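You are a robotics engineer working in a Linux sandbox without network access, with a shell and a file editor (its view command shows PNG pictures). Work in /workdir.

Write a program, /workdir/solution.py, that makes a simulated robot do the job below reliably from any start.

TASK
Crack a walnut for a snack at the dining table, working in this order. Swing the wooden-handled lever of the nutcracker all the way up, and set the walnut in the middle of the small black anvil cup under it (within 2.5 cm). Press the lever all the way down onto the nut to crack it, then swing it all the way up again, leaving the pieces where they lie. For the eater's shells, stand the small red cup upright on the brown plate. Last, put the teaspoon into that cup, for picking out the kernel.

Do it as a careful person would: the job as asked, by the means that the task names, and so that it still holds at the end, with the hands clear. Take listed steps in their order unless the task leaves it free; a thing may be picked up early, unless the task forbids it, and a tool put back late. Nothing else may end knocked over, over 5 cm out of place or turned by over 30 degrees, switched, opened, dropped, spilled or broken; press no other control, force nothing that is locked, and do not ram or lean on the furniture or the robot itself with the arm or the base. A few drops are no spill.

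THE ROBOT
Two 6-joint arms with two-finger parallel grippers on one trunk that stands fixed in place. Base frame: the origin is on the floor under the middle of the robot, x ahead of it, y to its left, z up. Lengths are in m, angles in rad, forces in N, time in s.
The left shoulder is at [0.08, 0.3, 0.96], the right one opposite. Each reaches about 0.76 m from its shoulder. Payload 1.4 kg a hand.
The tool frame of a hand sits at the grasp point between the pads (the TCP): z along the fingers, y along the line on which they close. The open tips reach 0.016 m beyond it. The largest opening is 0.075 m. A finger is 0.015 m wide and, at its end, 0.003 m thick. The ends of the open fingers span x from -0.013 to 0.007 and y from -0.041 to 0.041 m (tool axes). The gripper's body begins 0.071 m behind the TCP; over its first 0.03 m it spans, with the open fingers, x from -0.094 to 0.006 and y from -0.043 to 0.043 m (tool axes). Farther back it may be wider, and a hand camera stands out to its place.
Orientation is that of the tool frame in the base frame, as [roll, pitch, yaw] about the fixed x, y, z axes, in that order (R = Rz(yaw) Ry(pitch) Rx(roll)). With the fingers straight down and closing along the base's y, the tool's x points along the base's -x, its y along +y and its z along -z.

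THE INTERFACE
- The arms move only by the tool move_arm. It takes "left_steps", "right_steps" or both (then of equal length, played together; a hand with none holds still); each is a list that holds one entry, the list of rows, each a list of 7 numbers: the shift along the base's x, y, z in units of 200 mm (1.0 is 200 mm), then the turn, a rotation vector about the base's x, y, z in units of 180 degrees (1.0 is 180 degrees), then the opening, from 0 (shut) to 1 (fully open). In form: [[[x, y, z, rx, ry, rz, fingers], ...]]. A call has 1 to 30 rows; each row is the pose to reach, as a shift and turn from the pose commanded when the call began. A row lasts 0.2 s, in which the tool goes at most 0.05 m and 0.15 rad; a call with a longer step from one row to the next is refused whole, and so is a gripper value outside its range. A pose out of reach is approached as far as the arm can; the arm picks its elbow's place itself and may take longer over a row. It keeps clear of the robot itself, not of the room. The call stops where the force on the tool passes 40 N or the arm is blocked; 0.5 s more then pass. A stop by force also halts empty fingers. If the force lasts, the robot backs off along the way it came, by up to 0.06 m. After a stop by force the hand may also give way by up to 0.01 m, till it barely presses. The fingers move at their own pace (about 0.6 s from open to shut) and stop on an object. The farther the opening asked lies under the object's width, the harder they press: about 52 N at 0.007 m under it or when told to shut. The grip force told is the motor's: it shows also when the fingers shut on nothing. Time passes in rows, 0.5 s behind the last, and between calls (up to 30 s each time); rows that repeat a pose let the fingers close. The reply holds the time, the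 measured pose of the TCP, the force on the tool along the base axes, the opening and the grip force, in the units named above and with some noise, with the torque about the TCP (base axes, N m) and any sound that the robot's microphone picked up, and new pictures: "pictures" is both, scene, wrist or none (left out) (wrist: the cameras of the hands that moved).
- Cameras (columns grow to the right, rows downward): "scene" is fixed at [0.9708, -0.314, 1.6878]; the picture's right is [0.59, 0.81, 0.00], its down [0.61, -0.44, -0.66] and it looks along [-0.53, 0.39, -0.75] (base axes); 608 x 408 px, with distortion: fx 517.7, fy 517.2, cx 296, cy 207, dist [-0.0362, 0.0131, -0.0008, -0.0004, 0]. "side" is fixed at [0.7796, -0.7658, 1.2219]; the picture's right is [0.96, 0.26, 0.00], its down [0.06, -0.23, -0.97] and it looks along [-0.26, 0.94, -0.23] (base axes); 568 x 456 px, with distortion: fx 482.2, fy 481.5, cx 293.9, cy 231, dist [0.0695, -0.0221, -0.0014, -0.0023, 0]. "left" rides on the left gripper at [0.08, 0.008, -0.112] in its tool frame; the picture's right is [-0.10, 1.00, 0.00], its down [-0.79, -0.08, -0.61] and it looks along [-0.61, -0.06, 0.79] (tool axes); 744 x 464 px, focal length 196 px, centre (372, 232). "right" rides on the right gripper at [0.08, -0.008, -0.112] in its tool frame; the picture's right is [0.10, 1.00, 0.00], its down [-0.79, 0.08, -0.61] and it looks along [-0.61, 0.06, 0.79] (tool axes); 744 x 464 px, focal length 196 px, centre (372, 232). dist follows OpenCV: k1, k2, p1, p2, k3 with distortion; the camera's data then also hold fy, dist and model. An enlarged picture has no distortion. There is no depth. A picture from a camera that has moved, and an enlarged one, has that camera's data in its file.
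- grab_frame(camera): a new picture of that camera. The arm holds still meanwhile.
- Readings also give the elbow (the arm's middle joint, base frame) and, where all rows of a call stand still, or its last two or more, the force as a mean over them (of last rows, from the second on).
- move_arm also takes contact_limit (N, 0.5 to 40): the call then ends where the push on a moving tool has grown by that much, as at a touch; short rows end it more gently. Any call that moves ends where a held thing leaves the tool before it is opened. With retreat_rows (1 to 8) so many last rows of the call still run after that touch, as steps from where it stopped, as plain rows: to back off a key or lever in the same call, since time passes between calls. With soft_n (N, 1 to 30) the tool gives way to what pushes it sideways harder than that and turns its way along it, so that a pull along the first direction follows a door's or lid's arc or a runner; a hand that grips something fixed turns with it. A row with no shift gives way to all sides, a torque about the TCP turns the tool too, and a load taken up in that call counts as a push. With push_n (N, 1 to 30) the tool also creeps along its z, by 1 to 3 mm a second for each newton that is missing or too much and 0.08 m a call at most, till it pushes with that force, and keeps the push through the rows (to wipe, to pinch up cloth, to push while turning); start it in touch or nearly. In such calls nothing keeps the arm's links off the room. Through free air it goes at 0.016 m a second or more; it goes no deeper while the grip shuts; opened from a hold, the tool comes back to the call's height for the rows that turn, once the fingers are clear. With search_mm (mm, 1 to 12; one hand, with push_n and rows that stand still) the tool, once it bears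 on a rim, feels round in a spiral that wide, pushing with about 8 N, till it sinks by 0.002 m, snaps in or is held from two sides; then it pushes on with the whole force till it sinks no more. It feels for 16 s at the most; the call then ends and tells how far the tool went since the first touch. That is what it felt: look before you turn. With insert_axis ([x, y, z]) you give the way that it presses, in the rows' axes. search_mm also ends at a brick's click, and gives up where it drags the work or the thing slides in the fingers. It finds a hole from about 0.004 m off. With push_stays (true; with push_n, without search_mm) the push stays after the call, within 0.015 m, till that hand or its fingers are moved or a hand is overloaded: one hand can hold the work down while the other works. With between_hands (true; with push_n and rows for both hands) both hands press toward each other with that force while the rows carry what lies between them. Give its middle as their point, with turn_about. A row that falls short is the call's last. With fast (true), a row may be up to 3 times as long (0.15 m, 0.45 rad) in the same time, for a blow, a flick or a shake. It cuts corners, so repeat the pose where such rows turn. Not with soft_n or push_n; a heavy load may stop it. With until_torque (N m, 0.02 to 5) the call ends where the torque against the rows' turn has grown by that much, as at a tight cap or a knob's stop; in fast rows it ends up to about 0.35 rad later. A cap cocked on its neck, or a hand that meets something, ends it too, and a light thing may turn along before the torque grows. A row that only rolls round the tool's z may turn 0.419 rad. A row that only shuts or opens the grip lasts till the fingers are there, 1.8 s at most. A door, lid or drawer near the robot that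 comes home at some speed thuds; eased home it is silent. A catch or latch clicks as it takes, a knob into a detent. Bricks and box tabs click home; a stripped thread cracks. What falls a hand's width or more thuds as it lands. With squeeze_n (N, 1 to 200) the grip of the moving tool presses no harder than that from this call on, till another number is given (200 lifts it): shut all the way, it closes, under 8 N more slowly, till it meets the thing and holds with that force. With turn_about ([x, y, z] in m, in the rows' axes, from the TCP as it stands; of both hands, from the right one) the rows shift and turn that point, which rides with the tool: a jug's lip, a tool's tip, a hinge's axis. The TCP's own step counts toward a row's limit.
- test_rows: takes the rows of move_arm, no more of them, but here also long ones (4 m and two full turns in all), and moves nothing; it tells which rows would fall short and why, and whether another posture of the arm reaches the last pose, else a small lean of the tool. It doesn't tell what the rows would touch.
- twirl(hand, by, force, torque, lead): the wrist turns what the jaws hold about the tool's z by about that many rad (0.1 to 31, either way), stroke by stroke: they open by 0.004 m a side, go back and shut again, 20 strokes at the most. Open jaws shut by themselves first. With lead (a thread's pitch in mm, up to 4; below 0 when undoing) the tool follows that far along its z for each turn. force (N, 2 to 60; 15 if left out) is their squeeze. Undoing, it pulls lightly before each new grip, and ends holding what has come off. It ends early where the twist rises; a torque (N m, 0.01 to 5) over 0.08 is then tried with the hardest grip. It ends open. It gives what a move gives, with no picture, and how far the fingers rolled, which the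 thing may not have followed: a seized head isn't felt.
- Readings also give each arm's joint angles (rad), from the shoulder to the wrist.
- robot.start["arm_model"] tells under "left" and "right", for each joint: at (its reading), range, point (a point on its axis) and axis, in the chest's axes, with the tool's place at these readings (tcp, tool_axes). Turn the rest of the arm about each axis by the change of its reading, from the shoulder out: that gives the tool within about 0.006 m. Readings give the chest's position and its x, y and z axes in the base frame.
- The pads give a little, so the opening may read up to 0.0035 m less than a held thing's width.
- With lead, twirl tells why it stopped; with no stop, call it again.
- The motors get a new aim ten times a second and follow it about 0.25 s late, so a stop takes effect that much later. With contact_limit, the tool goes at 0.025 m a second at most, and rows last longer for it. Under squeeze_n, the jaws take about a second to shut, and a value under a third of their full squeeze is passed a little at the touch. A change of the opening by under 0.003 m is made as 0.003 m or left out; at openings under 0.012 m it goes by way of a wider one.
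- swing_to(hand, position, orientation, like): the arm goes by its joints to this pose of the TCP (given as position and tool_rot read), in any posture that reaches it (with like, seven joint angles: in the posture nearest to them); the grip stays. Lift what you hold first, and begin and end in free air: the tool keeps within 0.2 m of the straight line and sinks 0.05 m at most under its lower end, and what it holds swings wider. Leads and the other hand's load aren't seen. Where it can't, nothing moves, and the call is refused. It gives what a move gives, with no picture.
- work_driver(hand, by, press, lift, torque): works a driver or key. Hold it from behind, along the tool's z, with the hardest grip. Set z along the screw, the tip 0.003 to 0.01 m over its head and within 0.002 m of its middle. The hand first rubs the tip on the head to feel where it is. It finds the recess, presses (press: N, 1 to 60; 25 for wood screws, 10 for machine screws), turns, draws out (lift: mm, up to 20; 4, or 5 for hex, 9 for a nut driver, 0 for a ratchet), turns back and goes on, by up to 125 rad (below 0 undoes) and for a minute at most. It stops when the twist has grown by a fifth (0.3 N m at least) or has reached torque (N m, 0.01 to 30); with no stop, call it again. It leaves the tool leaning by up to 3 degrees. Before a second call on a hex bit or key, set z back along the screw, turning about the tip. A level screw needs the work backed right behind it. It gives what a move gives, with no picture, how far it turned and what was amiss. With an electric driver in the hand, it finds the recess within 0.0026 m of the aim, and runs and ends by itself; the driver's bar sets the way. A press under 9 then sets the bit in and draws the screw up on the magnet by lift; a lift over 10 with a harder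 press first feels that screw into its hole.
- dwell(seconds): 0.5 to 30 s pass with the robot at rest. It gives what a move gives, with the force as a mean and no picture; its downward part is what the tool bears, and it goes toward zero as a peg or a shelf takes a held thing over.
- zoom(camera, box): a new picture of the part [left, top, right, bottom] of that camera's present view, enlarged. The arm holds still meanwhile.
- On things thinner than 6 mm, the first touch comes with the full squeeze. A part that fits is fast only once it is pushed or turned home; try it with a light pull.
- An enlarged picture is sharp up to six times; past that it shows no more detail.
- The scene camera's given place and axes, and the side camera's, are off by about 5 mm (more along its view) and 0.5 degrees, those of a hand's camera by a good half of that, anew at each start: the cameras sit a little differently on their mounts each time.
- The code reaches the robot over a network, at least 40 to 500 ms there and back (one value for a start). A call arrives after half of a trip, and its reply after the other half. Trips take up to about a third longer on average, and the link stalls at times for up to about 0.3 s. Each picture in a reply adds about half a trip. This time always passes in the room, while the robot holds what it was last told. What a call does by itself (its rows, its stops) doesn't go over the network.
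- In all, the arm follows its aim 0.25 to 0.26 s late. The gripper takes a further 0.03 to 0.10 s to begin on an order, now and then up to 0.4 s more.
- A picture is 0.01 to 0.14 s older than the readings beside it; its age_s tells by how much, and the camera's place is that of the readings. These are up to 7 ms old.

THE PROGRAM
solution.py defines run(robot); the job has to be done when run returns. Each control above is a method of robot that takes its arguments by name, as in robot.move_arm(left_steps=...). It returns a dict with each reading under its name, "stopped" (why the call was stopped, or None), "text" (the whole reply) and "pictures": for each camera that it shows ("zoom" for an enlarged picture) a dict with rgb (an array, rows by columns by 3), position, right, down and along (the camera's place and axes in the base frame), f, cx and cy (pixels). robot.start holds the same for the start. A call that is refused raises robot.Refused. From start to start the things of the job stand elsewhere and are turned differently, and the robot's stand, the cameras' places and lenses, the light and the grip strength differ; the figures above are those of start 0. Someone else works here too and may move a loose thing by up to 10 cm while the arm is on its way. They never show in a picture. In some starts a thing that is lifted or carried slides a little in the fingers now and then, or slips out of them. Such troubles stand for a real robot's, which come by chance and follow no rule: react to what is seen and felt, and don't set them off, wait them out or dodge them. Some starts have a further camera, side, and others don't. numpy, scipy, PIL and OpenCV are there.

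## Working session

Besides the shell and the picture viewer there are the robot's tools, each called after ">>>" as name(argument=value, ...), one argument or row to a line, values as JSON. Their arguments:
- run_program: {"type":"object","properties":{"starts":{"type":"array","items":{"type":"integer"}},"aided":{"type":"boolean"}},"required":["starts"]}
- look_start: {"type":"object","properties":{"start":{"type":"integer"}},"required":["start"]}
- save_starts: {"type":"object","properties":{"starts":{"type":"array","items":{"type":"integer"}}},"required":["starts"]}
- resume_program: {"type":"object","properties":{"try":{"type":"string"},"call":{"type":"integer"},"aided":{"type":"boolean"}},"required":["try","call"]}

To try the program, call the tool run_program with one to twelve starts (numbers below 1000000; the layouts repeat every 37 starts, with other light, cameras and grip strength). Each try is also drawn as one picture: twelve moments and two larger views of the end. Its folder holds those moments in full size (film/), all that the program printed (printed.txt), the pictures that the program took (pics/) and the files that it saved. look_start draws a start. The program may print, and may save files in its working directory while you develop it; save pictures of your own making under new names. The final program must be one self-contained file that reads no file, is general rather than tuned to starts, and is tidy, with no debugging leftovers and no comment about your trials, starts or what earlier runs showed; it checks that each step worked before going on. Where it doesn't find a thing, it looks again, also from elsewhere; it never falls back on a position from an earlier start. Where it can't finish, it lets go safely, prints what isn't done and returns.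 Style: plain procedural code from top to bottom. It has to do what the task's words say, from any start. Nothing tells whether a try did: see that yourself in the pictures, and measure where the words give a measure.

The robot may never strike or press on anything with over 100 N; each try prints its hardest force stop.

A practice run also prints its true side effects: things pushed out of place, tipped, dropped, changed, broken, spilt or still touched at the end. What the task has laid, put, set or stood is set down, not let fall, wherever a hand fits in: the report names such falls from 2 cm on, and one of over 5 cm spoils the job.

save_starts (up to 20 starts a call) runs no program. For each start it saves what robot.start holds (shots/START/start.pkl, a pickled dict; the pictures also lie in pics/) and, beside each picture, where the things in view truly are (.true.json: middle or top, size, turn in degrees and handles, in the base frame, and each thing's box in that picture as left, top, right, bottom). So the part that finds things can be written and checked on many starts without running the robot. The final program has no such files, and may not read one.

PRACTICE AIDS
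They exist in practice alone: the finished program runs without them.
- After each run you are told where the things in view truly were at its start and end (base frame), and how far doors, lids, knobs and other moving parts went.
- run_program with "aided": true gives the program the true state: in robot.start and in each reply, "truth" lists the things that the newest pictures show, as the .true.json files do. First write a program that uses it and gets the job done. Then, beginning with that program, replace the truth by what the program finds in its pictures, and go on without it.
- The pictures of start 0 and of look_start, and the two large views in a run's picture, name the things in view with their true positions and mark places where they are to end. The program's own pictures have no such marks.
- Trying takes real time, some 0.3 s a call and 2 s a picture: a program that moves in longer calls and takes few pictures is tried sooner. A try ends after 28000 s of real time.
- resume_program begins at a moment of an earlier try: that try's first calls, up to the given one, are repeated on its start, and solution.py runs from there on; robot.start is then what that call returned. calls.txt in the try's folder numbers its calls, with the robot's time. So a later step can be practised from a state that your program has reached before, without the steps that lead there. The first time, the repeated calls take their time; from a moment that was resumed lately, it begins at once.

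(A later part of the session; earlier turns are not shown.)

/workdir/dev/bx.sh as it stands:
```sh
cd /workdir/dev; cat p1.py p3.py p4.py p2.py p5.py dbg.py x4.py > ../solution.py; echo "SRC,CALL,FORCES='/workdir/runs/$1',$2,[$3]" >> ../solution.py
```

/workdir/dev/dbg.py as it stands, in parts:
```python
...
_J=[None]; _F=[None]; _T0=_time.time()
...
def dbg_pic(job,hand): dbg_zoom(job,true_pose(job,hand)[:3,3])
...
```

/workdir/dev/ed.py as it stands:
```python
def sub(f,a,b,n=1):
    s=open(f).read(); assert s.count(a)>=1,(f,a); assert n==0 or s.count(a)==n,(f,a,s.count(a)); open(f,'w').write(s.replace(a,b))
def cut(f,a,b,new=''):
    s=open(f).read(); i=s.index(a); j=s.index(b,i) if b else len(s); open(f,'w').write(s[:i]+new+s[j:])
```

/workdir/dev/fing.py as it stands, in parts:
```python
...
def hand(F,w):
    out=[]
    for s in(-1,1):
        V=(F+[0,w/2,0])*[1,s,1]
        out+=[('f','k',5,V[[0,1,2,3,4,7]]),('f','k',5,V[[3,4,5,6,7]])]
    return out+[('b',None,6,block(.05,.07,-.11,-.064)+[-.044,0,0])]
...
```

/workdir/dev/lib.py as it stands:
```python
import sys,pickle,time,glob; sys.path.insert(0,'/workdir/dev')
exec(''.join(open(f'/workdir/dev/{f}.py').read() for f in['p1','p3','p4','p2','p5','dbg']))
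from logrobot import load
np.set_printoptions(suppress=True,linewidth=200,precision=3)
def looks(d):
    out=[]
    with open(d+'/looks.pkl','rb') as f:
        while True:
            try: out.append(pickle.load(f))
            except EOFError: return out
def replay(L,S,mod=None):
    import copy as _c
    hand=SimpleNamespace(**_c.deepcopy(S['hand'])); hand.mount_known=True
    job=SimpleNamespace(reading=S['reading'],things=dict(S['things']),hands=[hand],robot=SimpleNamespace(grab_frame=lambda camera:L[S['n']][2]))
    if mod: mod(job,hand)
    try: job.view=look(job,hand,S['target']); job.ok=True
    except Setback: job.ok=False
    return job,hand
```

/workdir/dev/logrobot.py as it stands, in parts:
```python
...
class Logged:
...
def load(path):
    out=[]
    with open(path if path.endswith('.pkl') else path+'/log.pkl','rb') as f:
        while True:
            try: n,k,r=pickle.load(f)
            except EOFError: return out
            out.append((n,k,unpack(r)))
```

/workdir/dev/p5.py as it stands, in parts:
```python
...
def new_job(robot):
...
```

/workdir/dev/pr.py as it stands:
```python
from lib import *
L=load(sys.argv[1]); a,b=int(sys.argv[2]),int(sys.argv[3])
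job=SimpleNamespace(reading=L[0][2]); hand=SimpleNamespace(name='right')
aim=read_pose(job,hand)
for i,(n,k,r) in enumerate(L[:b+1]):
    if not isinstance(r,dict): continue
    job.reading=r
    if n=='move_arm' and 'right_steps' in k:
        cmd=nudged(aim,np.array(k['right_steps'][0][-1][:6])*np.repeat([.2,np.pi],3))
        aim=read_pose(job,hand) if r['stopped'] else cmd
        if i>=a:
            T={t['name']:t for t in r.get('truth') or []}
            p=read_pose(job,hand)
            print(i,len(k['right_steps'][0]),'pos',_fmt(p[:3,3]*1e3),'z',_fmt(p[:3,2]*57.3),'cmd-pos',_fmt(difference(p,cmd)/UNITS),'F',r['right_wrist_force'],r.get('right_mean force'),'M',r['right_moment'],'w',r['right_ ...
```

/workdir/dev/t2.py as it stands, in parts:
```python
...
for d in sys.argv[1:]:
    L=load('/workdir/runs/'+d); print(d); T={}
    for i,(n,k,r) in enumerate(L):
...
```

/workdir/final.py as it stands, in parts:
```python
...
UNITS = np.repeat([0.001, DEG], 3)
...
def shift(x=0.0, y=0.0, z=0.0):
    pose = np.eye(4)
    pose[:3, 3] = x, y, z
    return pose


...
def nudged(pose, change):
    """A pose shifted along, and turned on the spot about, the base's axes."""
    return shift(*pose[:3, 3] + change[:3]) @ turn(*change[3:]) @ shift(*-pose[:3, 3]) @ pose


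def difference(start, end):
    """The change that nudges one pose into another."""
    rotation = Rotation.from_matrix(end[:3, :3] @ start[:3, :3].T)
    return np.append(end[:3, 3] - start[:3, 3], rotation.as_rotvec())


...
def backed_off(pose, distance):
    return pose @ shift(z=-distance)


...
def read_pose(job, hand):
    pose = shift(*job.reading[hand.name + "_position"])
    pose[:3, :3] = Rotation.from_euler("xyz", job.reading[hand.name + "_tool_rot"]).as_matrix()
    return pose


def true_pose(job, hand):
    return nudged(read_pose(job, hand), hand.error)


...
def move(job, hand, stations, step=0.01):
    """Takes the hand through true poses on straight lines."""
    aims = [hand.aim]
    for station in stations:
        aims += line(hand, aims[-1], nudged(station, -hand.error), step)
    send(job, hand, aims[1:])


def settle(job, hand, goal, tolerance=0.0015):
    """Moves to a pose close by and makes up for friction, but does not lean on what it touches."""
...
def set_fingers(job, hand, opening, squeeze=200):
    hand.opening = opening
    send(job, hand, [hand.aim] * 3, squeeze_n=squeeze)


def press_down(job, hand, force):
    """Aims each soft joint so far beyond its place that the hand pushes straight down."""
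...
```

```bash
cd /workdir/dev && export OMP_NUM_THREADS=1 OPENBLAS_NUM_THREADS=1 && sed -i 's/^from lib import \*/from lib import *\nfrom lib import _fmt/' pr.py && sed -i "s/,r\['stopped'\])/,(r['stopped'] or '')[11:80])/" pr.py; python pr.py ../runs/023_start35 168 260 | cut -c1-300
```

```text
168 2 pos [589.0 -191.5 852.5] z [16.4 6.3 -54.5] cmd-pos [-0.3 1.7 -4.7 -0.1 0.4 0.1] F [-9.6, -2.0, -0.4] None M [0.06, -0.09, -0.01] w 0.0436 5.0 0.805 
169 4 pos [595.1 -190.0 819.6] z [16.1 6.3 -54.6] cmd-pos [1.8 1.6 -3.4 0.0 -0.1 -0.0] F [-10.6, -2.2, 0.9] None M [0.0, 0.04, 0.05] w 0.0436 5.0 0.805 
170 2 pos [596.5 -189.5 816.2] z [16.0 6.3 -54.6] cmd-pos [1.9 2.6 -3.1 0.0 -0.3 -0.1] F [-5.8, -1.8, 0.9] None M [0.0, 0.02, 0.04] w 0.0436 5.0 0.805 
171 3 pos [598.7 -189.0 816.9] z [16.6 6.4 -54.5] cmd-pos [-0.3 2.1 -3.8 -0.1 0.2 -0.1] F [-4.7, -1.2, 0.3] [-3.35, -1.07, 0.58] M [0.03, 0.33, 0.11] w 0.0205 5.0 0.805 
172 7 pos [597.2 -190.0 810.8] z [16.4 6.3 -54.5] cmd-pos [-22.2 -6.7 -26.3 -2.4 5.9 0.0] F [-10.1, -2.3, 3.9] [-0.45, -0.15, 4.34] M [0.06, -0.28, 0.09] w 0.0205 5.7 0.805 
173 8 pos [596.3 -191.1 806.2] z [16.1 6.1 -54.6] cmd-pos [-49.3 -14.4 -56.5 -4.8 11.8 0.3] F [-0.6, 1.1, 9.7] [-1.43, 0.41, 10.07] M [-0.11, 0.17, 0.02] w 0.0205 6.2 0.805 
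174 9 pos [594.2 -191.7 799.9] z [15.4 5.9 -54.9] cmd-pos [-85.9 -25.6 -87.5 -8.1 19.2 0.7] F [2.2, 1.1, 18.6] [2.74, 0.77, 18.04] M [-0.01, 0.1, 0.0] w 0.0205 6.5 0.804 
175 8 pos [593.2 -192.4 794.9] z [15.0 5.8 -55.0] cmd-pos [-121.1 -35.0 -111.0 -10.9 26.1 1.6] F [3.9, 1.0, 24.9] [4.76, 0.8, 25.37] M [-0.13, 0.26, -0.05] w 0.0205 6.7 0.804 
176 9 pos [590.8 -192.6 785.3] z [14.3 5.4 -55.2] cmd-pos [-164.8 -48.0 -129.2 -14.1 34.1 2.9] F [4.6, 1.1, 32.6] [3.68, 0.37, 32.73] M [-0.01, 0.08, 0.02] w 0.0205 7.0 0.804 
177 14 pos [593.8 -191.9 796.5] z [15.2 5.6 -55.0] cmd-pos [-90.0 -26.6 -100.7 -8.3 19.9 0.6] F [-3.3, 0.3, 22.7] [-2.8, -0.43, 22.55] M [-0.08, 0.15, 0.02] w 0.0205 6.7 0.804 
178 11 pos [597.2 -191.5 804.9] z [16.0 5.7 -54.7] cmd-pos [-44.4 -13.1 -58.5 -4.2 10.6 0.1] F [-2.6, 0.0, 11.2] [-2.26, -0.32, 11.98] M [0.03, 0.12, 0.04] w 0.0205 6.3 0.805 
179 9 pos [599.5 -190.4 815.1] z [16.6 6.0 -54.5] cmd-pos [-0.8 1.4 1.8 0.4 -0.0 0.3] F [6.6, 1.5, 0.1] None M [-0.11, 0.06, -0.07] w 0.0205 5.3 0.805 
180 3 pos [599.3 -190.1 815.0] z [16.6 6.3 -54.5] cmd-pos [-0.6 1.1 1.9 0.1 -0.0 0.2] F [2.7, 0.3, 0.0] [1.77, 0.48, 0.15] M [-0.04, -0.01, -0.07] w 0.0436 4.9 0.805 
181 7 pos [581.7 -193.2 871.2] z [15.4 6.1 -54.9] cmd-pos [2.5 -1.9 12.0 0.2 -1.3 0.0] F [3.4, 0.6, -2.1] None M [-0.02, -0.1, -0.01] w 0.0436 4.9 0.805 
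184 21 pos [201.0 -404.3 981.6] z [3.9 1.8 -57.1] cmd-pos [-3.0 1.5 0.2 0.2 -0.1 0.1] F [3.4, -1.9, 2.8] None M [0.03, -0.01, -0.01] w 0.0436 4.9 0.805 
190 21 pos [584.0 -199.1 893.9] z [16.7 6.8 -54.4] cmd-pos [-0.5 1.5 -3.8 0.4 0.6 -0.1] F [-7.8, -0.7, -0.1] None M [-0.1, -0.09, 0.07] w 0.0745 4.9 0.805 
192 2 pos [590.0 -192.5 867.1] z [16.6 6.8 -54.4] cmd-pos [-1.2 0.8 -7.7 -0.3 0.8 -0.3] F [-0.7, -1.2, 2.3] None M [-0.02, 0.07, 0.07] w 0.0436 4.9 0.805 
194 1 pos [591.1 -192.5 859.1] z [16.6 6.7 -54.4] cmd-pos [-0.8 1.4 -6.7 -0.2 0.5 -0.2] F [-3.3, -0.7, 1.5] None M [0.0, 0.07, 0.03] w 0.0436 4.9 0.805 
195 2 pos [590.0 -192.2 853.8] z [16.2 6.5 -54.6] cmd-pos [-0.5 2.4 -7.5 -0.3 0.5 -0.1] F [0.5, -0.3, 1.5] None M [-0.01, 0.03, 0.03] w 0.0436 4.9 0.805 
196 4 pos [595.9 -189.9 818.3] z [15.8 6.5 -54.7] cmd-pos [2.3 1.6 -3.0 -0.1 -0.3 0.0] F [-6.4, -1.0, 0.2] None M [-0.01, 0.05, 0.04] w 0.0436 4.9 0.805 
197 2 pos [599.2 -189.1 817.3] z [16.4 6.6 -54.5] cmd-pos [1.1 2.3 -4.7 -0.3 0.1 -0.1] F [-2.8, -1.6, 1.4] None M [0.0, 0.06, 0.04] w 0.0436 4.9 0.805 
198 3 pos [599.5 -189.1 817.4] z [16.4 6.6 -54.5] cmd-pos [0.8 2.3 -4.8 -0.3 0.1 -0.1] F [-1.9, -1.2, 0.9] [-1.24, -0.5, 0.95] M [0.04, 0.34, 0.13] w 0.0205 4.9 0.805 
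199 7 pos [598.8 -190.5 812.3] z [16.3 6.4 -54.6] cmd-pos [-22.9 -6.3 -27.4 -2.3 5.9 0.1] F [2.7, -0.2, 4.5] [2.74, 0.3, 4.32] M [0.1, 0.04, 0.0] w 0.0205 5.6 0.805 
200 8 pos [596.9 -190.9 807.1] z [15.8 6.3 -54.7] cmd-pos [-47.8 -15.1 -56.2 -4.9 11.6 0.2] F [0.7, -0.8, 9.6] [0.03, 0.31, 9.9] M [0.17, -0.01, 0.01] w 0.0205 6.1 0.805 
201 9 pos [595.6 -191.2 801.1] z [15.2 6.1 -54.9] cmd-pos [-85.7 -26.0 -87.9 -8.2 19.2 0.8] F [1.1, 0.4, 18.2] [0.78, 0.53, 17.42] M [0.08, -0.01, -0.01] w 0.0205 6.5 0.804 
202 8 pos [593.5 -191.4 794.9] z [14.5 6.0 -55.1] cmd-pos [-119.2 -35.6 -110.4 -10.9 25.6 1.5] F [1.7, 0.4, 24.0] [1.18, 0.34, 24.38] M [0.03, 0.03, -0.05] w 0.0205 6.7 0.804 
203 12 pos [599.4 -189.3 809.0] z [16.7 7.1 -54.4] cmd-pos [-186.3 -54.7 -159.5 -16.9 39.6 3.4] F [-12.3, -2.7, 5.7] [2.1, 0.97, 34.79] M [0.07, -0.34, -0.03] w 0.0205 5.9 0.805 row 12 (right hand): the arm was blocked; the commanded pose is now t
204 3 pos [600.4 -189.7 813.0] z [16.8 7.1 -54.3] cmd-pos [-1.0 0.4 -4.0 0.0 0.1 -0.0] F [0.1, -0.3, 0.1] [0.33, -0.14, 0.15] M [0.02, -0.04, -0.02] w 0.0436 5.0 0.805 
205 8 pos [576.9 -197.6 848.0] z [16.4 7.0 -54.4] cmd-pos [8.0 1.9 33.0 0.0 -0.4 0.1] F [8.7, 1.1, -2.3] None M [-0.01, -0.04, -0.03] w 0.0436 4.9 0.805 
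206 21 pos [189.7 -406.5 953.0] z [4.0 2.4 -57.1] cmd-pos [6.2 6.0 25.6 0.2 -0.2 0.0] F [4.6, -1.9, 1.2] None M [-0.05, 0.02, -0.11] w 0.0436 4.9 0.805 
212 21 pos [573.3 -202.8 867.8] z [17.0 7.3 -54.2] cmd-pos [7.9 7.6 19.8 0.4 0.9 -0.1] F [1.2, -0.1, -0.1] None M [-0.1, 0.02, 0.05] w 0.0745 4.9 0.805 
214 2 pos [579.0 -199.1 839.2] z [16.3 6.8 -54.5] cmd-pos [9.5 7.0 20.7 -0.3 0.2 -0.1] F [-6.5, 0.3, 1.0] None M [0.04, 0.04, 0.06] w 0.0436 5.0 0.805 
216 1 pos [582.8 -198.2 833.8] z [16.8 6.9 -54.4] cmd-pos [7.3 6.9 18.1 -0.2 0.6 0.0] F [-2.3, -1.2, 1.2] None M [0.01, 0.06, 0.0] w 0.0436 5.0 0.805 
217 2 pos [589.2 -190.1 848.6] z [16.5 6.8 -54.5] cmd-pos [7.5 5.1 19.6 -0.1 0.8 -0.3] F [-6.2, -1.5, -0.5] None M [0.0, -0.07, 0.06] w 0.0436 5.0 0.805 
218 2 pos [589.6 -190.3 850.5] z [16.3 6.8 -54.5] cmd-pos [7.9 4.1 21.0 -0.2 1.0 -0.5] F [-6.5, 0.5, -0.8] None M [0.04, -0.09, 0.06] w 0.0436 5.0 0.805 
219 6 pos [592.0 -191.2 797.5] z [16.9 6.8 -54.3] cmd-pos [6.1 3.0 17.4 -0.0 0.7 -0.1] F [2.1, -0.3, 2.7] None M [0.02, 0.1, 0.01] w 0.0436 5.0 0.805 
220 2 pos [596.5 -189.9 809.9] z [16.2 6.8 -54.5] cmd-pos [7.0 4.3 20.6 -0.1 0.7 -0.1] F [-9.4, -0.4, -0.1] None M [-0.02, -0.07, -0.04] w 0.0436 5.0 0.805 
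221 2 pos [598.0 -189.3 814.9] z [16.2 6.8 -54.5] cmd-pos [7.1 5.4 20.5 -0.2 0.7 0.0] F [-7.7, -1.3, 0.0] None M [0.0, -0.08, 0.0] w 0.0436 5.0 0.805 
222 3 pos [598.4 -188.8 815.0] z [16.3 6.6 -54.5] cmd-pos [6.7 4.9 20.4 0.0 0.7 0.0] F [-3.4, -0.1, -0.1] [-3.78, -0.68, 0.36] M [-0.03, -0.12, 0.0] w 0.0205 5.1 0.805 
223 10 pos [598.1 -190.9 805.5] z [17.6 6.9 -54.1] cmd-pos [-23.3 -5.6 -22.8 -2.9 7.3 0.1] F [3.2, -1.0, 11.1] [2.78, 0.06, 12.03] M [-0.17, 0.28, -0.09] w 0.0205 6.3 0.805 
224 9 pos [596.9 -192.0 801.2] z [18.8 7.3 -53.6] cmd-pos [-50.9 -14.5 -57.8 -5.5 13.7 0.1] F [-1.8, 0.2, 18.6] [-2.57, -0.06, 19.11] M [-0.24, 0.46, -0.13] w 0.0205 6.6 0.804 
225 10 pos [592.2 -192.4 790.9] z [18.5 7.7 -53.7] cmd-pos [-90.4 -26.3 -86.5 -9.0 21.1 0.7] F [-2.4, 0.1, 26.6] [-2.88, -0.21, 26.32] M [-0.23, 0.37, -0.06] w 0.0205 6.8 0.804 
226 9 pos [594.0 -193.1 775.0] z [19.2 8.0 -53.4] cmd-pos [-135.5 -36.3 -102.3 -11.9 29.1 1.8] F [2.1, 0.5, 30.1] [2.4, 0.84, 30.25] M [-0.05, 0.43, -0.05] w 0.0191 6.9 0.804 
227 17 pos [601.6 -188.9 790.9] z [22.3 9.6 -51.9] cmd-pos [-245.6 -66.0 -167.5 -20.5 50.5 4.6] F [-13.9, -1.6, 8.9] None M [0.02, -0.23, 0.03] w 0.0184 6.0 0.805 row 11 (right hand): the force on the tool passed its limit at 40 N (
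228 3 pos [603.4 -189.3 797.5] z [22.2 9.7 -51.9] cmd-pos [-1.8 0.4 -6.6 -0.0 -0.1 -0.3] F [0.7, -0.7, -0.1] [0.43, -0.14, -0.33] M [-0.01, -0.03, 0.03] w 0.0443 5.0 0.805 
229 8 pos [577.7 -200.1 835.6] z [22.7 10.1 -51.6] cmd-pos [3.6 1.3 27.6 -0.4 0.5 -0.0] F [9.3, 1.2, -3.0] None M [0.04, -0.02, 0.03] w 0.0443 4.9 0.805 
230 22 pos [189.8 -407.0 954.4] z [4.2 2.2 -57.1] cmd-pos [6.2 6.4 25.3 0.4 0.0 -0.1] F [2.9, -1.1, 0.9] None M [-0.08, 0.01, -0.09] w 0.0443 4.9 0.805 
236 21 pos [569.9 -203.1 868.1] z [16.7 7.3 -54.3] cmd-pos [7.7 7.8 20.5 0.2 0.5 -0.2] F [-10.7, -0.8, 0.0] None M [-0.06, -0.08, 0.04] w 0.0751 4.9 0.805 
238 2 pos [577.3 -199.4 840.5] z [16.2 6.6 -54.6] cmd-pos [7.5 6.9 18.5 -0.1 0.2 -0.2] F [-6.6, -1.9, 0.8] None M [0.0, 0.02, 0.08] w 0.0439 5.0 0.805 
240 1 pos [580.7 -198.6 834.1] z [16.6 6.7 -54.4] cmd-pos [5.7 6.8 17.6 -0.0 0.3 -0.1] F [-3.5, -1.6, 1.4] None M [-0.02, 0.03, 0.04] w 0.0439 5.0 0.805 
241 2 pos [584.4 -192.0 848.0] z [16.9 7.0 -54.3] cmd-pos [7.1 6.3 19.6 -0.3 0.8 -0.4] F [-6.6, -1.0, -0.1] None M [0.01, -0.05, 0.03] w 0.0439 5.0 0.805 
242 2 pos [585.8 -192.3 850.0] z [16.1 6.7 -54.6] cmd-pos [7.6 6.9 21.3 -0.4 0.5 -0.5] F [-5.8, -1.4, -0.5] None M [0.01, -0.08, 0.07] w 0.0439 5.0 0.805 
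243 6 pos [589.0 -194.1 797.4] z [16.7 6.8 -54.4] cmd-pos [5.4 5.2 17.3 -0.1 0.4 -0.1] F [4.3, 0.8, 1.0] None M [-0.01, 0.07, -0.06] w 0.0439 5.0 0.805 
244 2 pos [591.5 -191.3 808.0] z [16.5 6.8 -54.5] cmd-pos [7.7 7.0 22.2 -0.2 0.5 -0.4] F [-4.8, 0.1, 0.7] None M [0.03, -0.09, 0.04] w 0.0439 5.0 0.805 
245 2 pos [594.6 -189.3 815.3] z [16.3 6.3 -54.6] cmd-pos [7.5 7.3 21.6 0.1 0.4 -0.3] F [-10.3, -0.3, 0.9] None M [-0.05, -0.1, -0.04] w 0.0439 5.0 0.805 
246 3 pos [594.9 -188.5 815.8] z [16.3 6.4 -54.5] cmd-pos [7.2 6.5 21.1 0.0 0.4 -0.4] F [-3.8, -0.6, 1.4] [-3.66, -0.51, 0.56] M [-0.04, 0.14, 0.0] w 0.0205 5.0 0.805 
247 10 pos [594.5 -191.8 806.5] z [17.7 6.9 -54.1] cmd-pos [-23.3 -4.4 -22.7 -3.2 7.4 0.4] F [-1.5, -0.8, 9.6] [0.13, 0.1, 10.69] M [-0.21, 0.33, -0.14] w 0.0205 6.3 0.805 
248 9 pos [593.9 -192.3 802.0] z [18.5 7.5 -53.7] cmd-pos [-51.7 -15.0 -57.1 -5.7 13.4 0.0] F [0.8, -0.2, 18.9] [0.43, 0.13, 18.92] M [-0.28, 0.36, -0.06] w 0.0205 6.6 0.804 
249 10 pos [589.1 -193.2 792.5] z [18.2 8.1 -53.7] cmd-pos [-89.7 -25.9 -86.3 -9.1 20.9 0.5] F [-2.9, 0.5, 26.3] [-2.08, 0.92, 26.81] M [-0.35, 0.35, -0.15] w 0.0207 6.8 0.804 
250 9 pos [587.7 -193.8 785.4] z [18.2 8.5 -53.7] cmd-pos [-131.2 -36.4 -110.1 -12.1 28.2 1.3] F [-1.4, 1.2, 33.8] [0.19, 0.71, 34.49] M [-0.33, 0.3, -0.2] w 0.0207 7.1 0.804 
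251 22 pos [598.4 -190.9 791.6] z [21.9 9.8 -52.1] cmd-pos [-283.8 -76.4 -162.3 -23.7 58.1 7.2] F [-12.7, -1.2, 9.4] None M [0.02, -0.25, -0.01] w 0.0182 6.1 0.805 row 13 (right hand): the force on the tool passed its limit at 41 N (
252 3 pos [599.4 -190.2 796.8] z [21.7 9.8 -52.1] cmd-pos [-1.0 -0.7 -5.2 -0.0 -0.2 -0.2] F [-0.5, -0.2, 0.0] [0.27, 0.22, -0.19] M [0.06, 0.0, -0.02] w 0.0441 5.0 0.805 
253 8 pos [574.5 -201.2 833.1] z [22.3 10.4 -51.7] cmd-pos [3.6 1.6 29.7 -0.6 0.7 -0.1] F [4.2, 0.7, -1.7] None M [0.0, -0.05, 0.04] w 0.0443 4.9 0.805 
254 22 pos [188.6 -407.2 951.4] z [4.0 2.7 -57.1] cmd-pos [7.3 6.1 27.6 0.1 -0.4 -0.1] F [2.4, -1.3, 0.8] None M [-0.01, 0.04, -0.09] w 0.0441 4.9 0.805 
260 21 pos [564.5 -203.4 864.9] z [16.8 7.3 -54.3] cmd-pos [8.6 7.6 23.2 0.2 0.4 -0.3] F [-9.7, -2.0, -0.1] None M [-0.02, -0.11, 0.02] w 0.0751 4.9 0.805 
```

```bash
cd /workdir/dev && export OMP_NUM_THREADS=1 OPENBLAS_NUM_THREADS=1 && cat > /tmp/a.py <<'E'
import sys; sys.path.insert(0,'/workdir/dev')
from lib import *
for run,mx in (('023_start35',2),('023_start18',2)):
    L=load('/workdir/runs/'+run); c=0
    for i,(n,k,r) in enumerate(L):
        if isinstance(r,dict) and r.get('stopped'):
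            c+=1
            if c<=mx: print(run,i,[x for x in k if 'steps' in x],r['text'][:420].replace('\n',' | '),'\n')
print(r.keys())
E
python /tmp/a.py; grep -n STOP ../runs/023_start{3,8}/dbg.txt | cut -c1-140 | head; python pr.py ../runs/023_start18 36 48 | cut -c1-250
```

```text
023_start35 203 ['right_steps'] time_s: 383.0 | left_position: [0.1996, 0.4015, 0.9704] | left_tool_rot: [3.131, 0.012, -2.527] | left_wrist_force: [-0.2, 0.6, 0.4] | left_mean force: [2.11, 0.43, 0.72] | left_moment: [0.01, 0.0, 0.0] | left_gripper_width: 0.0751 | left_finger_force: 0.0 | left_joint angles: [-0.618, -0.222, 0.0, 2.058, 1.295, 1.581, -0.003] | left_elbow: [0.0288, 0.278, 1.2171] | right_position: [0.5994, -0.1893, 0.809] | right_tool_rot: [2.852, -0.143 

023_start35 227 ['right_steps'] time_s: 427.2 | left_position: [0.1996, 0.4015, 0.9704] | left_tool_rot: [3.131, 0.012, -2.527] | left_wrist_force: [-0.2, -1.0, -0.2] | left_moment: [0.02, -0.02, 0.01] | left_gripper_width: 0.0751 | left_finger_force: 0.1 | left_joint angles: [-0.618, -0.222, 0.0, 2.058, 1.295, 1.581, -0.003] | left_elbow: [0.0288, 0.278, 1.2171] | right_position: [0.6016, -0.1889, 0.7909] | right_tool_rot: [2.747, -0.196, 1.539] | right_wrist_force: [- 

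023_start18 29 ['right_steps'] time_s: 55.6 | left_position: [0.2025, 0.4019, 0.9701] | left_tool_rot: [3.136, -0.002, -2.533] | left_wrist_force: [-0.2, 0.2, 0.0] | left_moment: [0.05, -0.02, 0.0] | left_gripper_width: 0.0749 | left_finger_force: 0.0 | left_joint angles: [-0.614, -0.199, 0.0, 2.044, 1.3, 1.576, -0.005] | left_elbow: [0.0341, 0.2812, 1.219] | right_position: [0.6095, 0.0621, 1.0809] | right_tool_rot: [1.462, 1.236, 1.436] | right_wrist_force: [-0.8, 0. 

dict_keys(['stopped', 'text', 'time_s', 'left_position', 'left_tool_rot', 'left_wrist_force', 'left_moment', 'left_gripper_width', 'left_finger_force', 'left_joint angles', 'left_elbow', 'right_position', 'right_tool_rot', 'right_wrist_force', 'right_moment', 'right_gripper_width', 'right_finger_force', 'right_joint angles', 'right_elbow', "right joints allow a turn about the tool's z of", 'chest position', 'chest axes', 'truth', 'pictures'])
../runs/023_start3/dbg.txt:273:201 STOP stopped in row 10 (right hand): the force on the tool passed its limit at 46 N (the readings are fro
../runs/023_start3/dbg.txt:309:229 STOP stopped in row 8 (right hand): the force on the tool passed its limit at 40 N (the readings are from
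../runs/023_start3/dbg.txt:414:302 STOP stopped in row 7 (right hand): the force on the tool passed its limit at 40 N (the readings are from
../runs/023_start3/dbg.txt:449:329 STOP stopped in row 8 (right hand): the force on the tool passed its limit at 42 N (the readings are from
../runs/023_start3/dbg.txt:487:359 STOP stopped in row 8 (right hand): the force on the tool passed its limit at 41 N (the readings are from
../runs/023_start3/dbg.txt:525:389 STOP stopped in row 8 (right hand): the force on the tool passed its limit at 40 N (the readings are from
../runs/023_start3/dbg.txt:560:416 STOP stopped in row 8 (right hand): the force on the tool passed its limit at 40 N (the readings are from
../runs/023_start3/dbg.txt:631:467 STOP stopped in row 8 (right hand): the force on the tool passed its limit at 41 N (the readings are from
../runs/023_start3/dbg.txt:667:495 STOP stopped in row 8 (right hand): the force on the tool passed its limit at 40 N (the readings are from
../runs/023_start8/dbg.txt:232:171 STOP stopped in row 10 (right hand): the arm was blocked; the commanded pose is now the measured one
40 20 pos [502.5 32.5 857.1] z [33.4 19.5 -42.3] cmd-pos [-0.7 5.8 -1.4 0.0 -0.2 0.5] F [-6.9, -6.3, 0.8] None M [0.01, 0.03, -0.05] w 0.0749 -74.7 0.775 
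42 7 pos [493.5 46.5 831.7] z [18.9 34.2 -41.9] cmd-pos [0.9 -0.4 -4.5 0.1 0.3 0.2] F [-9.1, -5.3, 1.7] None M [-0.02, -0.09, -0.08] w 0.0557 -74.7 0.775 
44 22 pos [495.1 44.6 820.6] z [-9.1 29.2 -48.5] cmd-pos [5.5 1.8 -1.7 9.8 3.5 29.0] F [-5.7, -2.7, 0.0] None M [0.02, -0.05, -0.08] w 0.0557 -74.7 0.775 
45 4 pos [494.3 41.9 783.1] z [-9.5 29.0 -48.5] cmd-pos [6.3 4.5 2.8 10.1 3.0 29.1] F [8.2, 5.0, -0.6] None M [-0.06, 0.01, -0.04] w 0.0557 -74.7 0.775 
46 3 pos [496.4 43.2 788.9] z [-8.9 29.4 -48.3] cmd-pos [4.2 3.2 -3.0 9.4 3.6 29.0] F [-1.6, -0.5, 0.3] [-0.37, 0.0, -0.6] M [-0.03, -0.02, 0.0] w 0.0349 -74.7 0.776 
47 3 pos [496.6 44.2 816.2] z [-8.7 29.6 -48.3] cmd-pos [4.0 2.2 -3.3 9.1 3.9 28.9] F [-4.9, -3.5, 0.1] None M [0.04, -0.09, 0.06] w 0.0349 -74.7 0.803 
48 28 pos [570.2 67.4 840.9] z [34.9 18.4 -41.6] cmd-pos [10.0 0.7 10.0 0.8 -17.2 25.3] F [6.1, 4.9, -1.2] None M [-0.03, -0.04, 0.02] w 0.0349 -74.7 0.826 
```

```bash
cd /workdir/dev && export OMP_NUM_THREADS=1 OPENBLAS_NUM_THREADS=1 && cat > /tmp/a.py <<'E'
import sys; sys.path.insert(0,'/workdir/dev')
from lib import *
L=load('/workdir/runs/023_start18')
for i in (29,44):
    r=L[i][2]; print(i,r['stopped'],[l for l in r['text'].split('\n') if not l.startswith(('left','chest'))])
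print(np.array(L[44][1]['right_steps'][0])*[200,200,200,180,180,180,1])
E
python /tmp/a.py;  python pr.py ../runs/023_start18 26 42 | cut -c1-250; sed -n 15,62p ../runs/023_start18/dbg.txt | cut -c1-200
```

```text
29 stopped in row 12 (right hand): the held thing left the tool; the commanded pose is now the measured one ['time_s: 55.6', 'right_position: [0.6095, 0.0621, 1.0809]', 'right_tool_rot: [1.462, 1.236, 1.436]', 'right_wrist_force: [-0.8, 0.3, -0.8]', 'right_moment: [0.15, -0.13, 0.02]', 'right_gripper_width: 0.0208', 'right_finger_force: 5.3', 'right_joint angles: [0.747, 0.737, 0.0, 1.244, -0.461, 2.349, 0.298]', 'right_elbow: [0.205, -0.1661, 1.1561]', "right joints allow a turn about the tool's z of: [1.745, -2.269]", 'stopped in row 12 (right hand): the held thing left the tool; the commanded pose is now the measured one']
44 None ['time_s: 85.5', 'right_position: [0.4951, 0.0446, 0.8206]', 'right_tool_rot: [3.135, 0.562, -1.281]', 'right_wrist_force: [-5.7, -2.7, 0.0]', 'right_moment: [0.02, -0.05, -0.08]', 'right_gripper_width: 0.0557', 'right_finger_force: 0.1', 'right_joint angles: [0.581, 1.335, 0.0, 0.333, 1.302, 1.031, -1.234]', 'right_elbow: [0.2911, -0.148, 1.0221]', "right hand out of reach, approached as far as the arm can: row 14 (row 14: the arm can't take that pose from this posture; short by 0.003 m and 0.07 rad)", "right joints allow a turn about the tool's z of: [0.0, 0.0]"]
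[[  0.281   0.015  -0.376  -1.941  -0.116   3.578   0.747]
 [  0.562   0.03   -0.753  -3.7    -0.195   7.202   0.747]
 [  0.843   0.045  -1.129  -5.273  -0.243  10.863   0.747]
 [  1.124   0.06   -1.505  -6.659  -0.268  14.553   0.747]
 [  1.405   0.075  -1.881  -7.855  -0.274  18.263   0.747]
 [  1.686   0.09   -2.258  -8.86   -0.269  21.985   0.747]
 [  1.968   0.105  -2.634  -9.673  -0.258  25.711   0.747]
 [  2.249   0.12   -3.01  -10.294  -0.249  29.431   0.747]
 [  2.53    0.135  -3.387 -10.723  -0.248  33.136   0.747]
 [  2.811   0.15   -3.763 -10.96   -0.262  36.819   0.747]
 [  3.092   0.165  -4.139 -11.008  -0.296  40.469   0.747]
 [  3.373   0.18   -4.516 -10.867  -0.358  44.077   0.747]
 [  3.654   0.194  -4.892 -10.541  -0.453  47.635   0.747]
 [  3.935   0.209  -5.268 -10.033  -0.588  51.134   0.747]
 [  4.216   0.224  -5.644  -9.346  -0.77   54.564   0.747]
 [  4.497   0.239  -6.021  -8.486  -1.003  57.916   0.747]
 [  4.778   0.254  -6.397  -7.457  -1.295  61.181   0.747]
 [  5.059   0.269  -6.773  -6.266  -1.65   64.352   0.747]
 [  5.34    0.284  -7.15   -4.92   -2.075  67.418   0.747]
 [  5.622   0.299  -7.526  -3.427  -2.574  70.372   0.747]
 [  5.903   0.314  -7.902  -1.794  -3.152  73.206   0.747]
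 [  6.184   0.329  -8.279  -0.031  -3.814  75.912   0.747]]
26 4 pos [609.1 -119.3 796.6] z [36.5 10.7 -42.9] cmd-pos [0.2 -0.8 -2.7 -0.5 -0.1 -0.3] F [-0.5, -1.5, 0.3] None M [-0.02, 0.1, 0.11] w 0.0442 10.0 0.775 
27 3 pos [606.0 -120.6 792.8] z [35.8 10.3 -43.6] cmd-pos [3.3 0.5 1.1 0.1 -1.0 -0.4] F [1.7, 0.1, 0.7] [0.71, -0.11, 0.73] M [-0.03, 0.13, 0.09] w 0.0211 9.9 0.775 
28 30 pos [610.4 -62.5 1008.4] z [56.1 -10.1 -5.8] cmd-pos [-0.3 11.0 7.3 -0.5 -0.7 2.5] F [-0.7, -1.7, 0.0] None M [0.15, 0.03, -0.23] w 0.0227 -41.3 0.775 
29 12 pos [609.5 62.1 1080.9] z [57.2 -1.8 2.0] cmd-pos [-1.1 -3.1 -1.9 -1.3 0.6 0.1] F [-0.8, 0.3, -0.8] None M [0.15, -0.13, 0.02] w 0.0208 -74.7 0.775 row 12 (right hand): the held thing left the tool; the commanded pose
30 3 pos [609.5 62.2 1080.9] z [57.2 -1.8 2.1] cmd-pos [0.0 -0.1 0.0 -0.1 0.0 -0.0] F [0.8, 2.1, 0.1] [1.94, 1.78, 0.46] M [-0.03, 0.0, -0.03] w 0.0438 -74.7 0.775 
31 7 pos [543.5 61.5 1071.4] z [57.3 -1.7 1.4] cmd-pos [-4.0 -0.2 8.7 0.5 -0.7 -0.1] F [4.8, 4.9, -0.5] None M [-0.02, 0.05, 0.05] w 0.0438 -74.7 0.775 
32 30 pos [221.1 -382.4 981.9] z [4.9 -3.9 -57.0] cmd-pos [-2.7 2.2 -1.7 0.7 0.8 -0.1] F [1.5, 0.0, 1.5] None M [-0.03, 0.0, -0.08] w 0.0438 -74.7 0.775 
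33 2 pos [196.9 -408.2 972.8] z [1.5 2.4 -57.2] cmd-pos [0.1 -1.5 0.7 0.3 -0.0 0.1] F [0.6, 1.1, -1.0] None M [-0.07, 0.0, -0.07] w 0.0438 -74.7 0.775 
40 20 pos [502.5 32.5 857.1] z [33.4 19.5 -42.3] cmd-pos [-0.7 5.8 -1.4 0.0 -0.2 0.5] F [-6.9, -6.3, 0.8] None M [0.01, 0.03, -0.05] w 0.0749 -74.7 0.775 
42 7 pos [493.5 46.5 831.7] z [18.9 34.2 -41.9] cmd-pos [0.9 -0.4 -4.5 0.1 0.3 0.2] F [-9.1, -5.3, 1.7] None M [-0.02, -0.09, -0.08] w 0.0557 -74.7 0.775 
14    TRUE spoon [431.0 91.0 762.0] 89 2
14 ===== raise the lever
14 lever hold right ((0,0,0,0),0.128,0.014)
14 travel right [562.9 -124.0 844.1] way () 14.1
16 mount right [2.2 -1.0 -1.6] han:(0.811,157)
17 look right [-1.6 6.2 3.1] [-2.8 1.6 2.4] nut:(0.836,155) lev:(0.651,185)
17 travel right [584.4 -118.4 816.7] way () 2
19 look right [3.0 9.7 -3.5] [-2.8 1.5 2.5] nut:(0.883,147) lev:(0.845,173)
19    EST lever 10.4
19    TRUE lever 10
~20   settle [1.6 -1.4 3.0] [-0.1 -0.4 -0.1] (-1.7,-0.5,-1.1)
~21   settle [0.8 0.5 2.5] [-0.0 -0.4 -0.1] (-2.3,0.9,-0.8)
21   settled [0.8 0.5 2.5] (-2.3,0.9,-0.8)
~22   settle [0.5 -0.7 -8.5] [-0.3 0.4 -0.3] (-9.3,-2.7,5.2)
~23   settle [0.2 -0.8 -8.0] [-0.2 0.2 -0.3] (-9.7,-2.6,8.2)
~24   settle [-0.4 -0.8 -7.2] [-0.3 0.1 -0.2] (-10.9,-3.6,10.5)
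~25   settle [-0.4 -1.2 -6.3] [-0.7 -0.0 -0.5] (-16.8,-5.4,15.7)
25   TOUCH [-0.4 -1.2 -6.3] (-16.8,-5.4,15.7)
26   settled [-0.2 -2.0 -9.0] (-0.5,-1.5,0.3)
27 fingers 0 21.1 5.8
29 STOP stopped in row 12 (right hand): the held thing left the tool; the commanded pose is now the measured one
30 fingers 0.044 43.8 0
31 SETBACK stopped in row 12 (right hand): the held thing left the tool; the commanded pose is now the measured one
31 travel right [200.0 -400.0 970.0] way () 25
34 sight scene (nutcracker,0.71,581,581,36.4,46.8,15.1) [607.4 38.1 760.0] 1.69 
35 sight scene (lever,0.76,295,383,30.3,14,3.3) [604.6 133.1 834.0] -74 
36 sight scene (plate,0.947,314,314,33.3,44.1,17.4) [676.6 323.3 760.0] -8.79e-12 
37 sight scene (cup,0.971,179,179,18.6,34.7,34.7) [477.7 297.5 760.0] -5.52e-12 
38 sight scene (spoon,0.583,158,162,61.2,72.8,20.9) [284.7 294.8 760.0] 176 
39 sight scene (walnut,0.567,70,70,48.3,63.9,28.7) [510.0 51.1 774.5] -134 
39    TRUE lever -74.7
39    TRUE nutcracker [601.0 35.0 799.0] 1 0
39    TRUE plate [673.0 320.0 772.0] 2 0
39    TRUE cup [473.0 296.0 783.0] -174 0
39    TRUE walnut [496.0 46.0 775.0] -179 14
39    TRUE spoon [431.0 91.0 762.0] 89 2
39 ===== place the walnut
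39 grip walnut right (0.0782,0.474,[39.0 39.7 -5.0 -5.9],[30.6 45.6 23.3 21.2],[2.6 9.7 -104.8])
39 travel right [504.8 47.9 852.2] way () 25
41 look right [5.4 -4.3 -8.0] [-3.3 -0.2 2.4] nut:(0.827,397) lev:(0.585,75) pla:(0.266,83) cup:(0.804,129) spo:(0.083,15) wal:(0.513,70)
41 grip walnut right (0.0599,0.517,[34.4 36.6 17.5 22.0],[32.8 55.2 11.5 7.9],[0.0 16.0 -135.0])
41 travel right [499.7 41.8 819.2] way () 2
43 look right [4.2 -4.9 -7.8] [-2.9 -0.5 2.9] nut:(0.798,367) pla:(0.32,88) cup:(0.81,61) spo:(0.00579,107) wal:(0.717,70)
44 TEXT (right hand out of reach, approached as far as the arm can: row 14 (row 14: the arm can't take that pose from this posture; short by 0.003 m and 0.07 rad))
~44   settle [5.5 1.8 -1.7] [9.3 5.5 28.8] (-5.7,-2.7,0)
44   settled [5.5 1.8 -1.7] (-5.7,-2.7,0)
44    TRUE walnut [496.0 46.0 775.0] -179 14
44    EST walnut [500.1 45.5 774.5] -41.3
```

```bash
cd /workdir/dev && export OMP_NUM_THREADS=1 OPENBLAS_NUM_THREADS=1 && python pr.py ../runs/023_start35 87 90 | cut -c1-250; python pr.py ../runs/023_start8 168 172 | cut -c1-280
cat > x4.py <<'E'

def show(tag, r):
    T={t['name']:t for t in r.get('truth') or []}
    print(tag, r['time_s'], r['right_position'], r['right_wrist_force'], r['right_gripper_width'], T.get('nutcracker lever',{}).get('now'), T.get('walnut',{}).get('centre',[0]*3)[2], T.get('lever nutcracker',{}).get('tilt'))
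def resync(job,hand):
    try:
        r=job.reading; hand.aim=read_pose(job,hand)
        job.reading=job.robot.swing_to(hand=hand.name,position=r['right_position'],orientation=r['right_tool_rot'],like=r['right_joint angles'])
        show('swung',job.reading); print(job.reading['text'].split('\n')[-2:])
    except job.robot.Refused as e: print('refused',e)
def run(robot):
    global PICS
    PICS=True
    robot=Logged(robot); _J[0]=robot
    job=new_job(robot); hand=job.hands[1]; hand.opening=0
    show('start',robot.start)
    L=_load(SRC); aim=None
    for n,k,r in L[:CALL+1]:
        if n=='start' or (n=='move_arm' and r['stopped'] and 'right_steps' in k): job.reading=r; aim=read_pose(job,hand)
        elif n=='move_arm' and 'right_steps' in k: aim=nudged(aim,np.array(k['right_steps'][0][-1][:6])*np.repeat([.2,np.pi],3))
    job.reading=robot.start; hand.aim=aim
    robot.start={**L[0][2],**{k:v for k,v in robot.start.items() if k not in('pictures','arm_model')}}
    g=shift(y=0.02,z=0.002)@true_pose(job,hand)
    set_fingers(job,hand,0.04); move(job,hand,[backed_off(g,0.042)]); set_fingers(job,hand,0.014)
    settle(job,hand,backed_off(g,0.035)); show('over',job.reading)
    for f in FORCES:
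        try: press_down(job,hand,f)
        except Setback as e: print(e); show('stop',job.reading); resync(job,hand); break
        show(f,job.reading)
        if f in(12,30): dbg_pic(job,hand)
    move(job,hand,[backed_off(g,0.07)]); print(difference(read_pose(job,hand),hand.aim)/UNITS); show('left',robot.dwell(seconds=3))
from logrobot import load as _load
E
sh bx.sh 023_start35 89 6,12,20,30,48,20,8
```

```text
87 4 pos [599.0 -191.3 821.3] z [16.5 6.5 -54.5] cmd-pos [-1.2 1.3 -5.5 0.0 0.4 0.3] F [-1.2, -0.7, 1.7] None M [-0.01, 0.04, 0.01] w 0.0439 4.9 0.805 
88 2 pos [599.0 -190.7 816.9] z [16.4 6.5 -54.5] cmd-pos [-2.2 1.8 -6.1 0.1 0.6 0.3] F [5.0, 0.3, 0.7] None M [-0.03, 0.09, -0.03] w 0.0439 4.9 0.805 
89 3 pos [598.7 -190.5 816.5] z [16.3 6.5 -54.5] cmd-pos [-1.9 1.6 -5.7 0.1 0.5 0.2] F [-3.5, -0.8, 0.4] [-2.49, -1.07, 1.05] M [0.03, 0.24, 0.16] w 0.0205 4.9 0.805 
90 7 pos [598.3 -192.0 812.4] z [16.3 6.3 -54.6] cmd-pos [-23.2 -6.1 -28.2 -2.3 6.0 0.2] F [1.6, 0.5, 4.0] [1.92, 0.5, 4.13] M [0.01, 0.05, 0.02] w 0.0205 5.4 0.805 
168 8 pos [605.1 -192.9 798.5] z [19.2 6.6 -53.6] cmd-pos [-53.2 -14.3 -60.2 -4.9 12.5 0.3] F [0.9, 0.6, 9.7] [0.5, -0.18, 9.43] M [0.07, -0.15, 0.01] w 0.0205 6.4 0.804 
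169 10 pos [603.0 -193.1 792.6] z [18.7 6.4 -53.8] cmd-pos [-94.7 -26.2 -92.8 -8.2 21.0 0.8] F [-0.3, 0.8, 18.6] [0.86, 0.58, 17.94] M [-0.07, -0.06, -0.06] w 0.0205 6.9 0.803 
170 9 pos [600.1 -193.8 785.5] z [18.0 6.1 -54.0] cmd-pos [-132.4 -35.6 -114.5 -10.9 28.2 1.7] F [3.8, 0.8, 24.3] [4.58, 0.64, 24.71] M [0.0, -0.06, 0.0] w 0.0205 7.1 0.803 
171 10 pos [608.3 -191.6 801.5] z [21.0 7.2 -52.8] cmd-pos [-192.7 -50.7 -158.0 -15.8 40.9 2.9] F [-10.2, -0.6, 5.0] [-0.99, 0.57, 33.09] M [-0.23, 0.2, -0.05] w 0.0205 6.3 0.804 row 10 (right hand): the arm was blocked; the commanded pose is now t
172 3 pos [602.9 -194.1 790.2] z [19.3 6.0 -53.6] cmd-pos [5.4 2.5 11.3 1.1 -1.8 0.3] F [-6.2, -0.8, 1.7] [-6.52, -0.85, 2.04] M [0.05, -0.09, 0.03] w 0.0436 5.3 0.804 
```

>>> resume_program(
  try="023_start35",
  call=89,
  aided=true,
)

```text
start 35: the program ran to its end; ended at 196 s after 17 calls; force stops 1, the hardest at 40 N; side effects: none; picture: runs/024_start35/film.png
truly, at the start (base frame, m): nutcracker lever middle [0.6, -0.09, 0.803], turned to 10.0 degrees (shut -75.0, open 10.0); walnut middle [0.457, -0.064, 0.775], turned -10.0 degrees; nutcracker anvil top [0.6, 0.032, 0.79], turned 90.0 degrees; custard cup middle [0.49, 0.254, 0.783], turned 129.0 degrees; nut dish middle [0.704, 0.256, 0.772], turned -6.0 degrees; teaspoon middle [0.446, 0.054, 0.762], turned 96.0 degrees; beeswax candle middle [0.7, 0.42, 0.797], turned 90.0 degrees; lever nutcracker middle [0.6, -0.015, 0.799], turned 0.0 degrees; beeswax candle middle [0.77, 0.48, 0.797], turned 90.0 degrees
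truly, at the end (base frame, m): nutcracker lever middle [0.597, -0.094, 0.818], turned to 5.0 degrees (shut -75.0, open 10.0); walnut middle [0.6, 0.037, 0.805], turned 57.0 degrees; nutcracker anvil top [0.599, 0.03, 0.79], turned 89.0 degrees; custard cup middle [0.49, 0.254, 0.783], turned 129.0 degrees; nut dish middle [0.704, 0.256, 0.772], turned -6.0 degrees; teaspoon middle [0.446, 0.054, 0.762], turned 96.0 degrees; lever nutcracker middle [0.598, -0.017, 0.799], turned -1.0 degrees
truly, parts that move: nutcracker lever turns from -75 (shut) to 10 (open) degrees: 10 at the start, -75 to 10 on the way, 5 at the end
start 164.5 [0.5987, -0.1903, 0.8167] [-3.5, -0.6, 1.5] 0.0205 4.9 0.805 0
over 174.3 [0.5892, -0.174, 0.8513] [5.0, 1.3, -1.6] 0.0137 4.9 0.805 0
6 176.6 [0.5728, -0.1804, 0.8336] [-2.9, -0.9, 2.0] 0.0137 5.0 0.805 0
12 179.3 [0.5359, -0.1952, 0.7876] [-1.0, 0.5, 1.6] 0.0137 5.0 0.805 0
20 182.9 [0.527, -0.1987, 0.7757] [-0.8, 0.0, 16.5] 0.0137 5.0 0.805 0
30 185.3 [0.5236, -0.1991, 0.7693] [1.2, 0.1, 26.6] 0.0137 5.0 0.805 0
stopped in row 10 (right hand): the force on the tool passed its limit at 40 N (the readings are from after the stop); the commanded pose is now the measured one
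stop 188.1 [0.5274, -0.1964, 0.7781] [-4.9, -1.7, 4.3] 0.0137 5.0 0.805 0
swung 188.9 [0.5284, -0.1964, 0.7814] [-0.8, -0.2, 0.4] 0.0137 5.0 0.805 0
['chest axes: [[1.0, 0.0, 0.0], [0.0, 1.0, 0.0], [0.0, 0.0, 1.0]]', 'stops so far: 1, the hardest at 40 N']
[ 2.58511214  1.90846472 11.32981769  0.45127669 -1.3305376   0.06029903]
left 195.8 [0.5769, -0.1804, 0.8754] [1.3, 0.3, -1.8] 0.0137 5.0 0.805 0
```

```bash
cd /workdir/dev && python - <<'E'
from ed import *
sub('x4.py',"""    settle(job,hand,backed_off(g,0.035)); show('over',job.reading)""","""    settle(job,hand,backed_off(g,0.035)); show('over',job.reading); robot.grab_frame(camera='right')
    move(job,hand,[backed_off(g,0.015)]); show('seated',job.reading); robot.grab_frame(camera='right')""")
sub('x4.py',"0.014","0.016")
sub('x4.py',"dbg_pic(job,hand)","dbg_pic(job,hand); robot.grab_frame(camera='right')")
E
sh bx.sh 023_start35 89 10,20,30,48,20,8
```

```text
(no output)
```

>>> resume_program(
  try="023_start35",
  call=89,
  aided=true,
)

```text
start 35: the program ran to its end; ended at 195 s after 19 calls; force stops 1, the hardest at 40 N; side effects: none; picture: runs/025_start35/film.png
truly, at the start (base frame, m): nutcracker lever middle [0.6, -0.09, 0.803], turned to 10.0 degrees (shut -75.0, open 10.0); walnut middle [0.457, -0.064, 0.775], turned -10.0 degrees; nutcracker anvil top [0.6, 0.032, 0.79], turned 90.0 degrees; custard cup middle [0.49, 0.254, 0.783], turned 129.0 degrees; nut dish middle [0.704, 0.256, 0.772], turned -6.0 degrees; teaspoon middle [0.446, 0.054, 0.762], turned 96.0 degrees; beeswax candle middle [0.7, 0.42, 0.797], turned 90.0 degrees; lever nutcracker middle [0.6, -0.015, 0.799], turned 0.0 degrees; beeswax candle middle [0.77, 0.48, 0.797], turned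 90.0 degrees
truly, at the end (base frame, m): nutcracker lever middle [0.597, -0.092, 0.803], turned to 10.0 degrees (shut -75.0, open 10.0); walnut middle [-20.25, 42.196, -99.985], turned 57.0 degrees; nutcracker anvil top [0.599, 0.03, 0.79], turned 89.0 degrees; custard cup middle [0.49, 0.254, 0.783], turned 129.0 degrees; nut dish middle [0.704, 0.256, 0.772], turned -6.0 degrees; teaspoon middle [0.446, 0.054, 0.762], turned 96.0 degrees; lever nutcracker middle [0.598, -0.017, 0.799], turned -1.0 degrees
truly, parts that move: nutcracker lever turns from -75 (shut) to 10 (open) degrees: 10 at the start, 4.9 to 10 on the way, 10 at the end
start 164.5 [0.5987, -0.1903, 0.8167] [-3.5, -0.6, 1.5] 0.0205 4.9 0.805 0
over 174.4 [0.5877, -0.1745, 0.8515] [11.3, 2.1, -1.5] 0.0157 4.9 0.805 0
seated 175.9 [0.5929, -0.1729, 0.8417] [-7.3, -1.9, 1.4] 0.0158 5.6 0.805 0
10 178.8 [0.5912, -0.1746, 0.836] [3.9, 1.0, 8.4] 0.0158 6.2 0.805 0
20 181.7 [0.5896, -0.1765, 0.8295] [0.0, 0.0, 18.2] 0.016 6.5 0.805 0
30 184.5 [0.5857, -0.1765, 0.8181] [-1.1, 0.2, 25.8] 0.0162 6.7 0.804 0
stopped in row 13 (right hand): the force on the tool passed its limit at 40 N (the readings are from after the stop); the commanded pose is now the measured one
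stop 188.3 [0.5915, -0.1732, 0.8356] [-11.9, -2.3, 6.3] 0.0164 6.0 0.805 0
swung 189.2 [0.5926, -0.1726, 0.8415] [1.0, -0.3, 2.5] 0.016 5.8 0.805 0
['chest axes: [[1.0, 0.0, 0.0001], [0.0, 1.0, 0.0], [-0.0001, 0.0, 1.0]]', 'stops so far: 1, the hardest at 40 N']
[ 3.18511214 -0.19153528 11.42981769 -0.34889653 -1.23297331  0.23077702]
left 194.8 [0.5756, -0.1781, 0.8738] [0.3, -0.6, -2.0] 0.0157 10.0 -99.985 0
```

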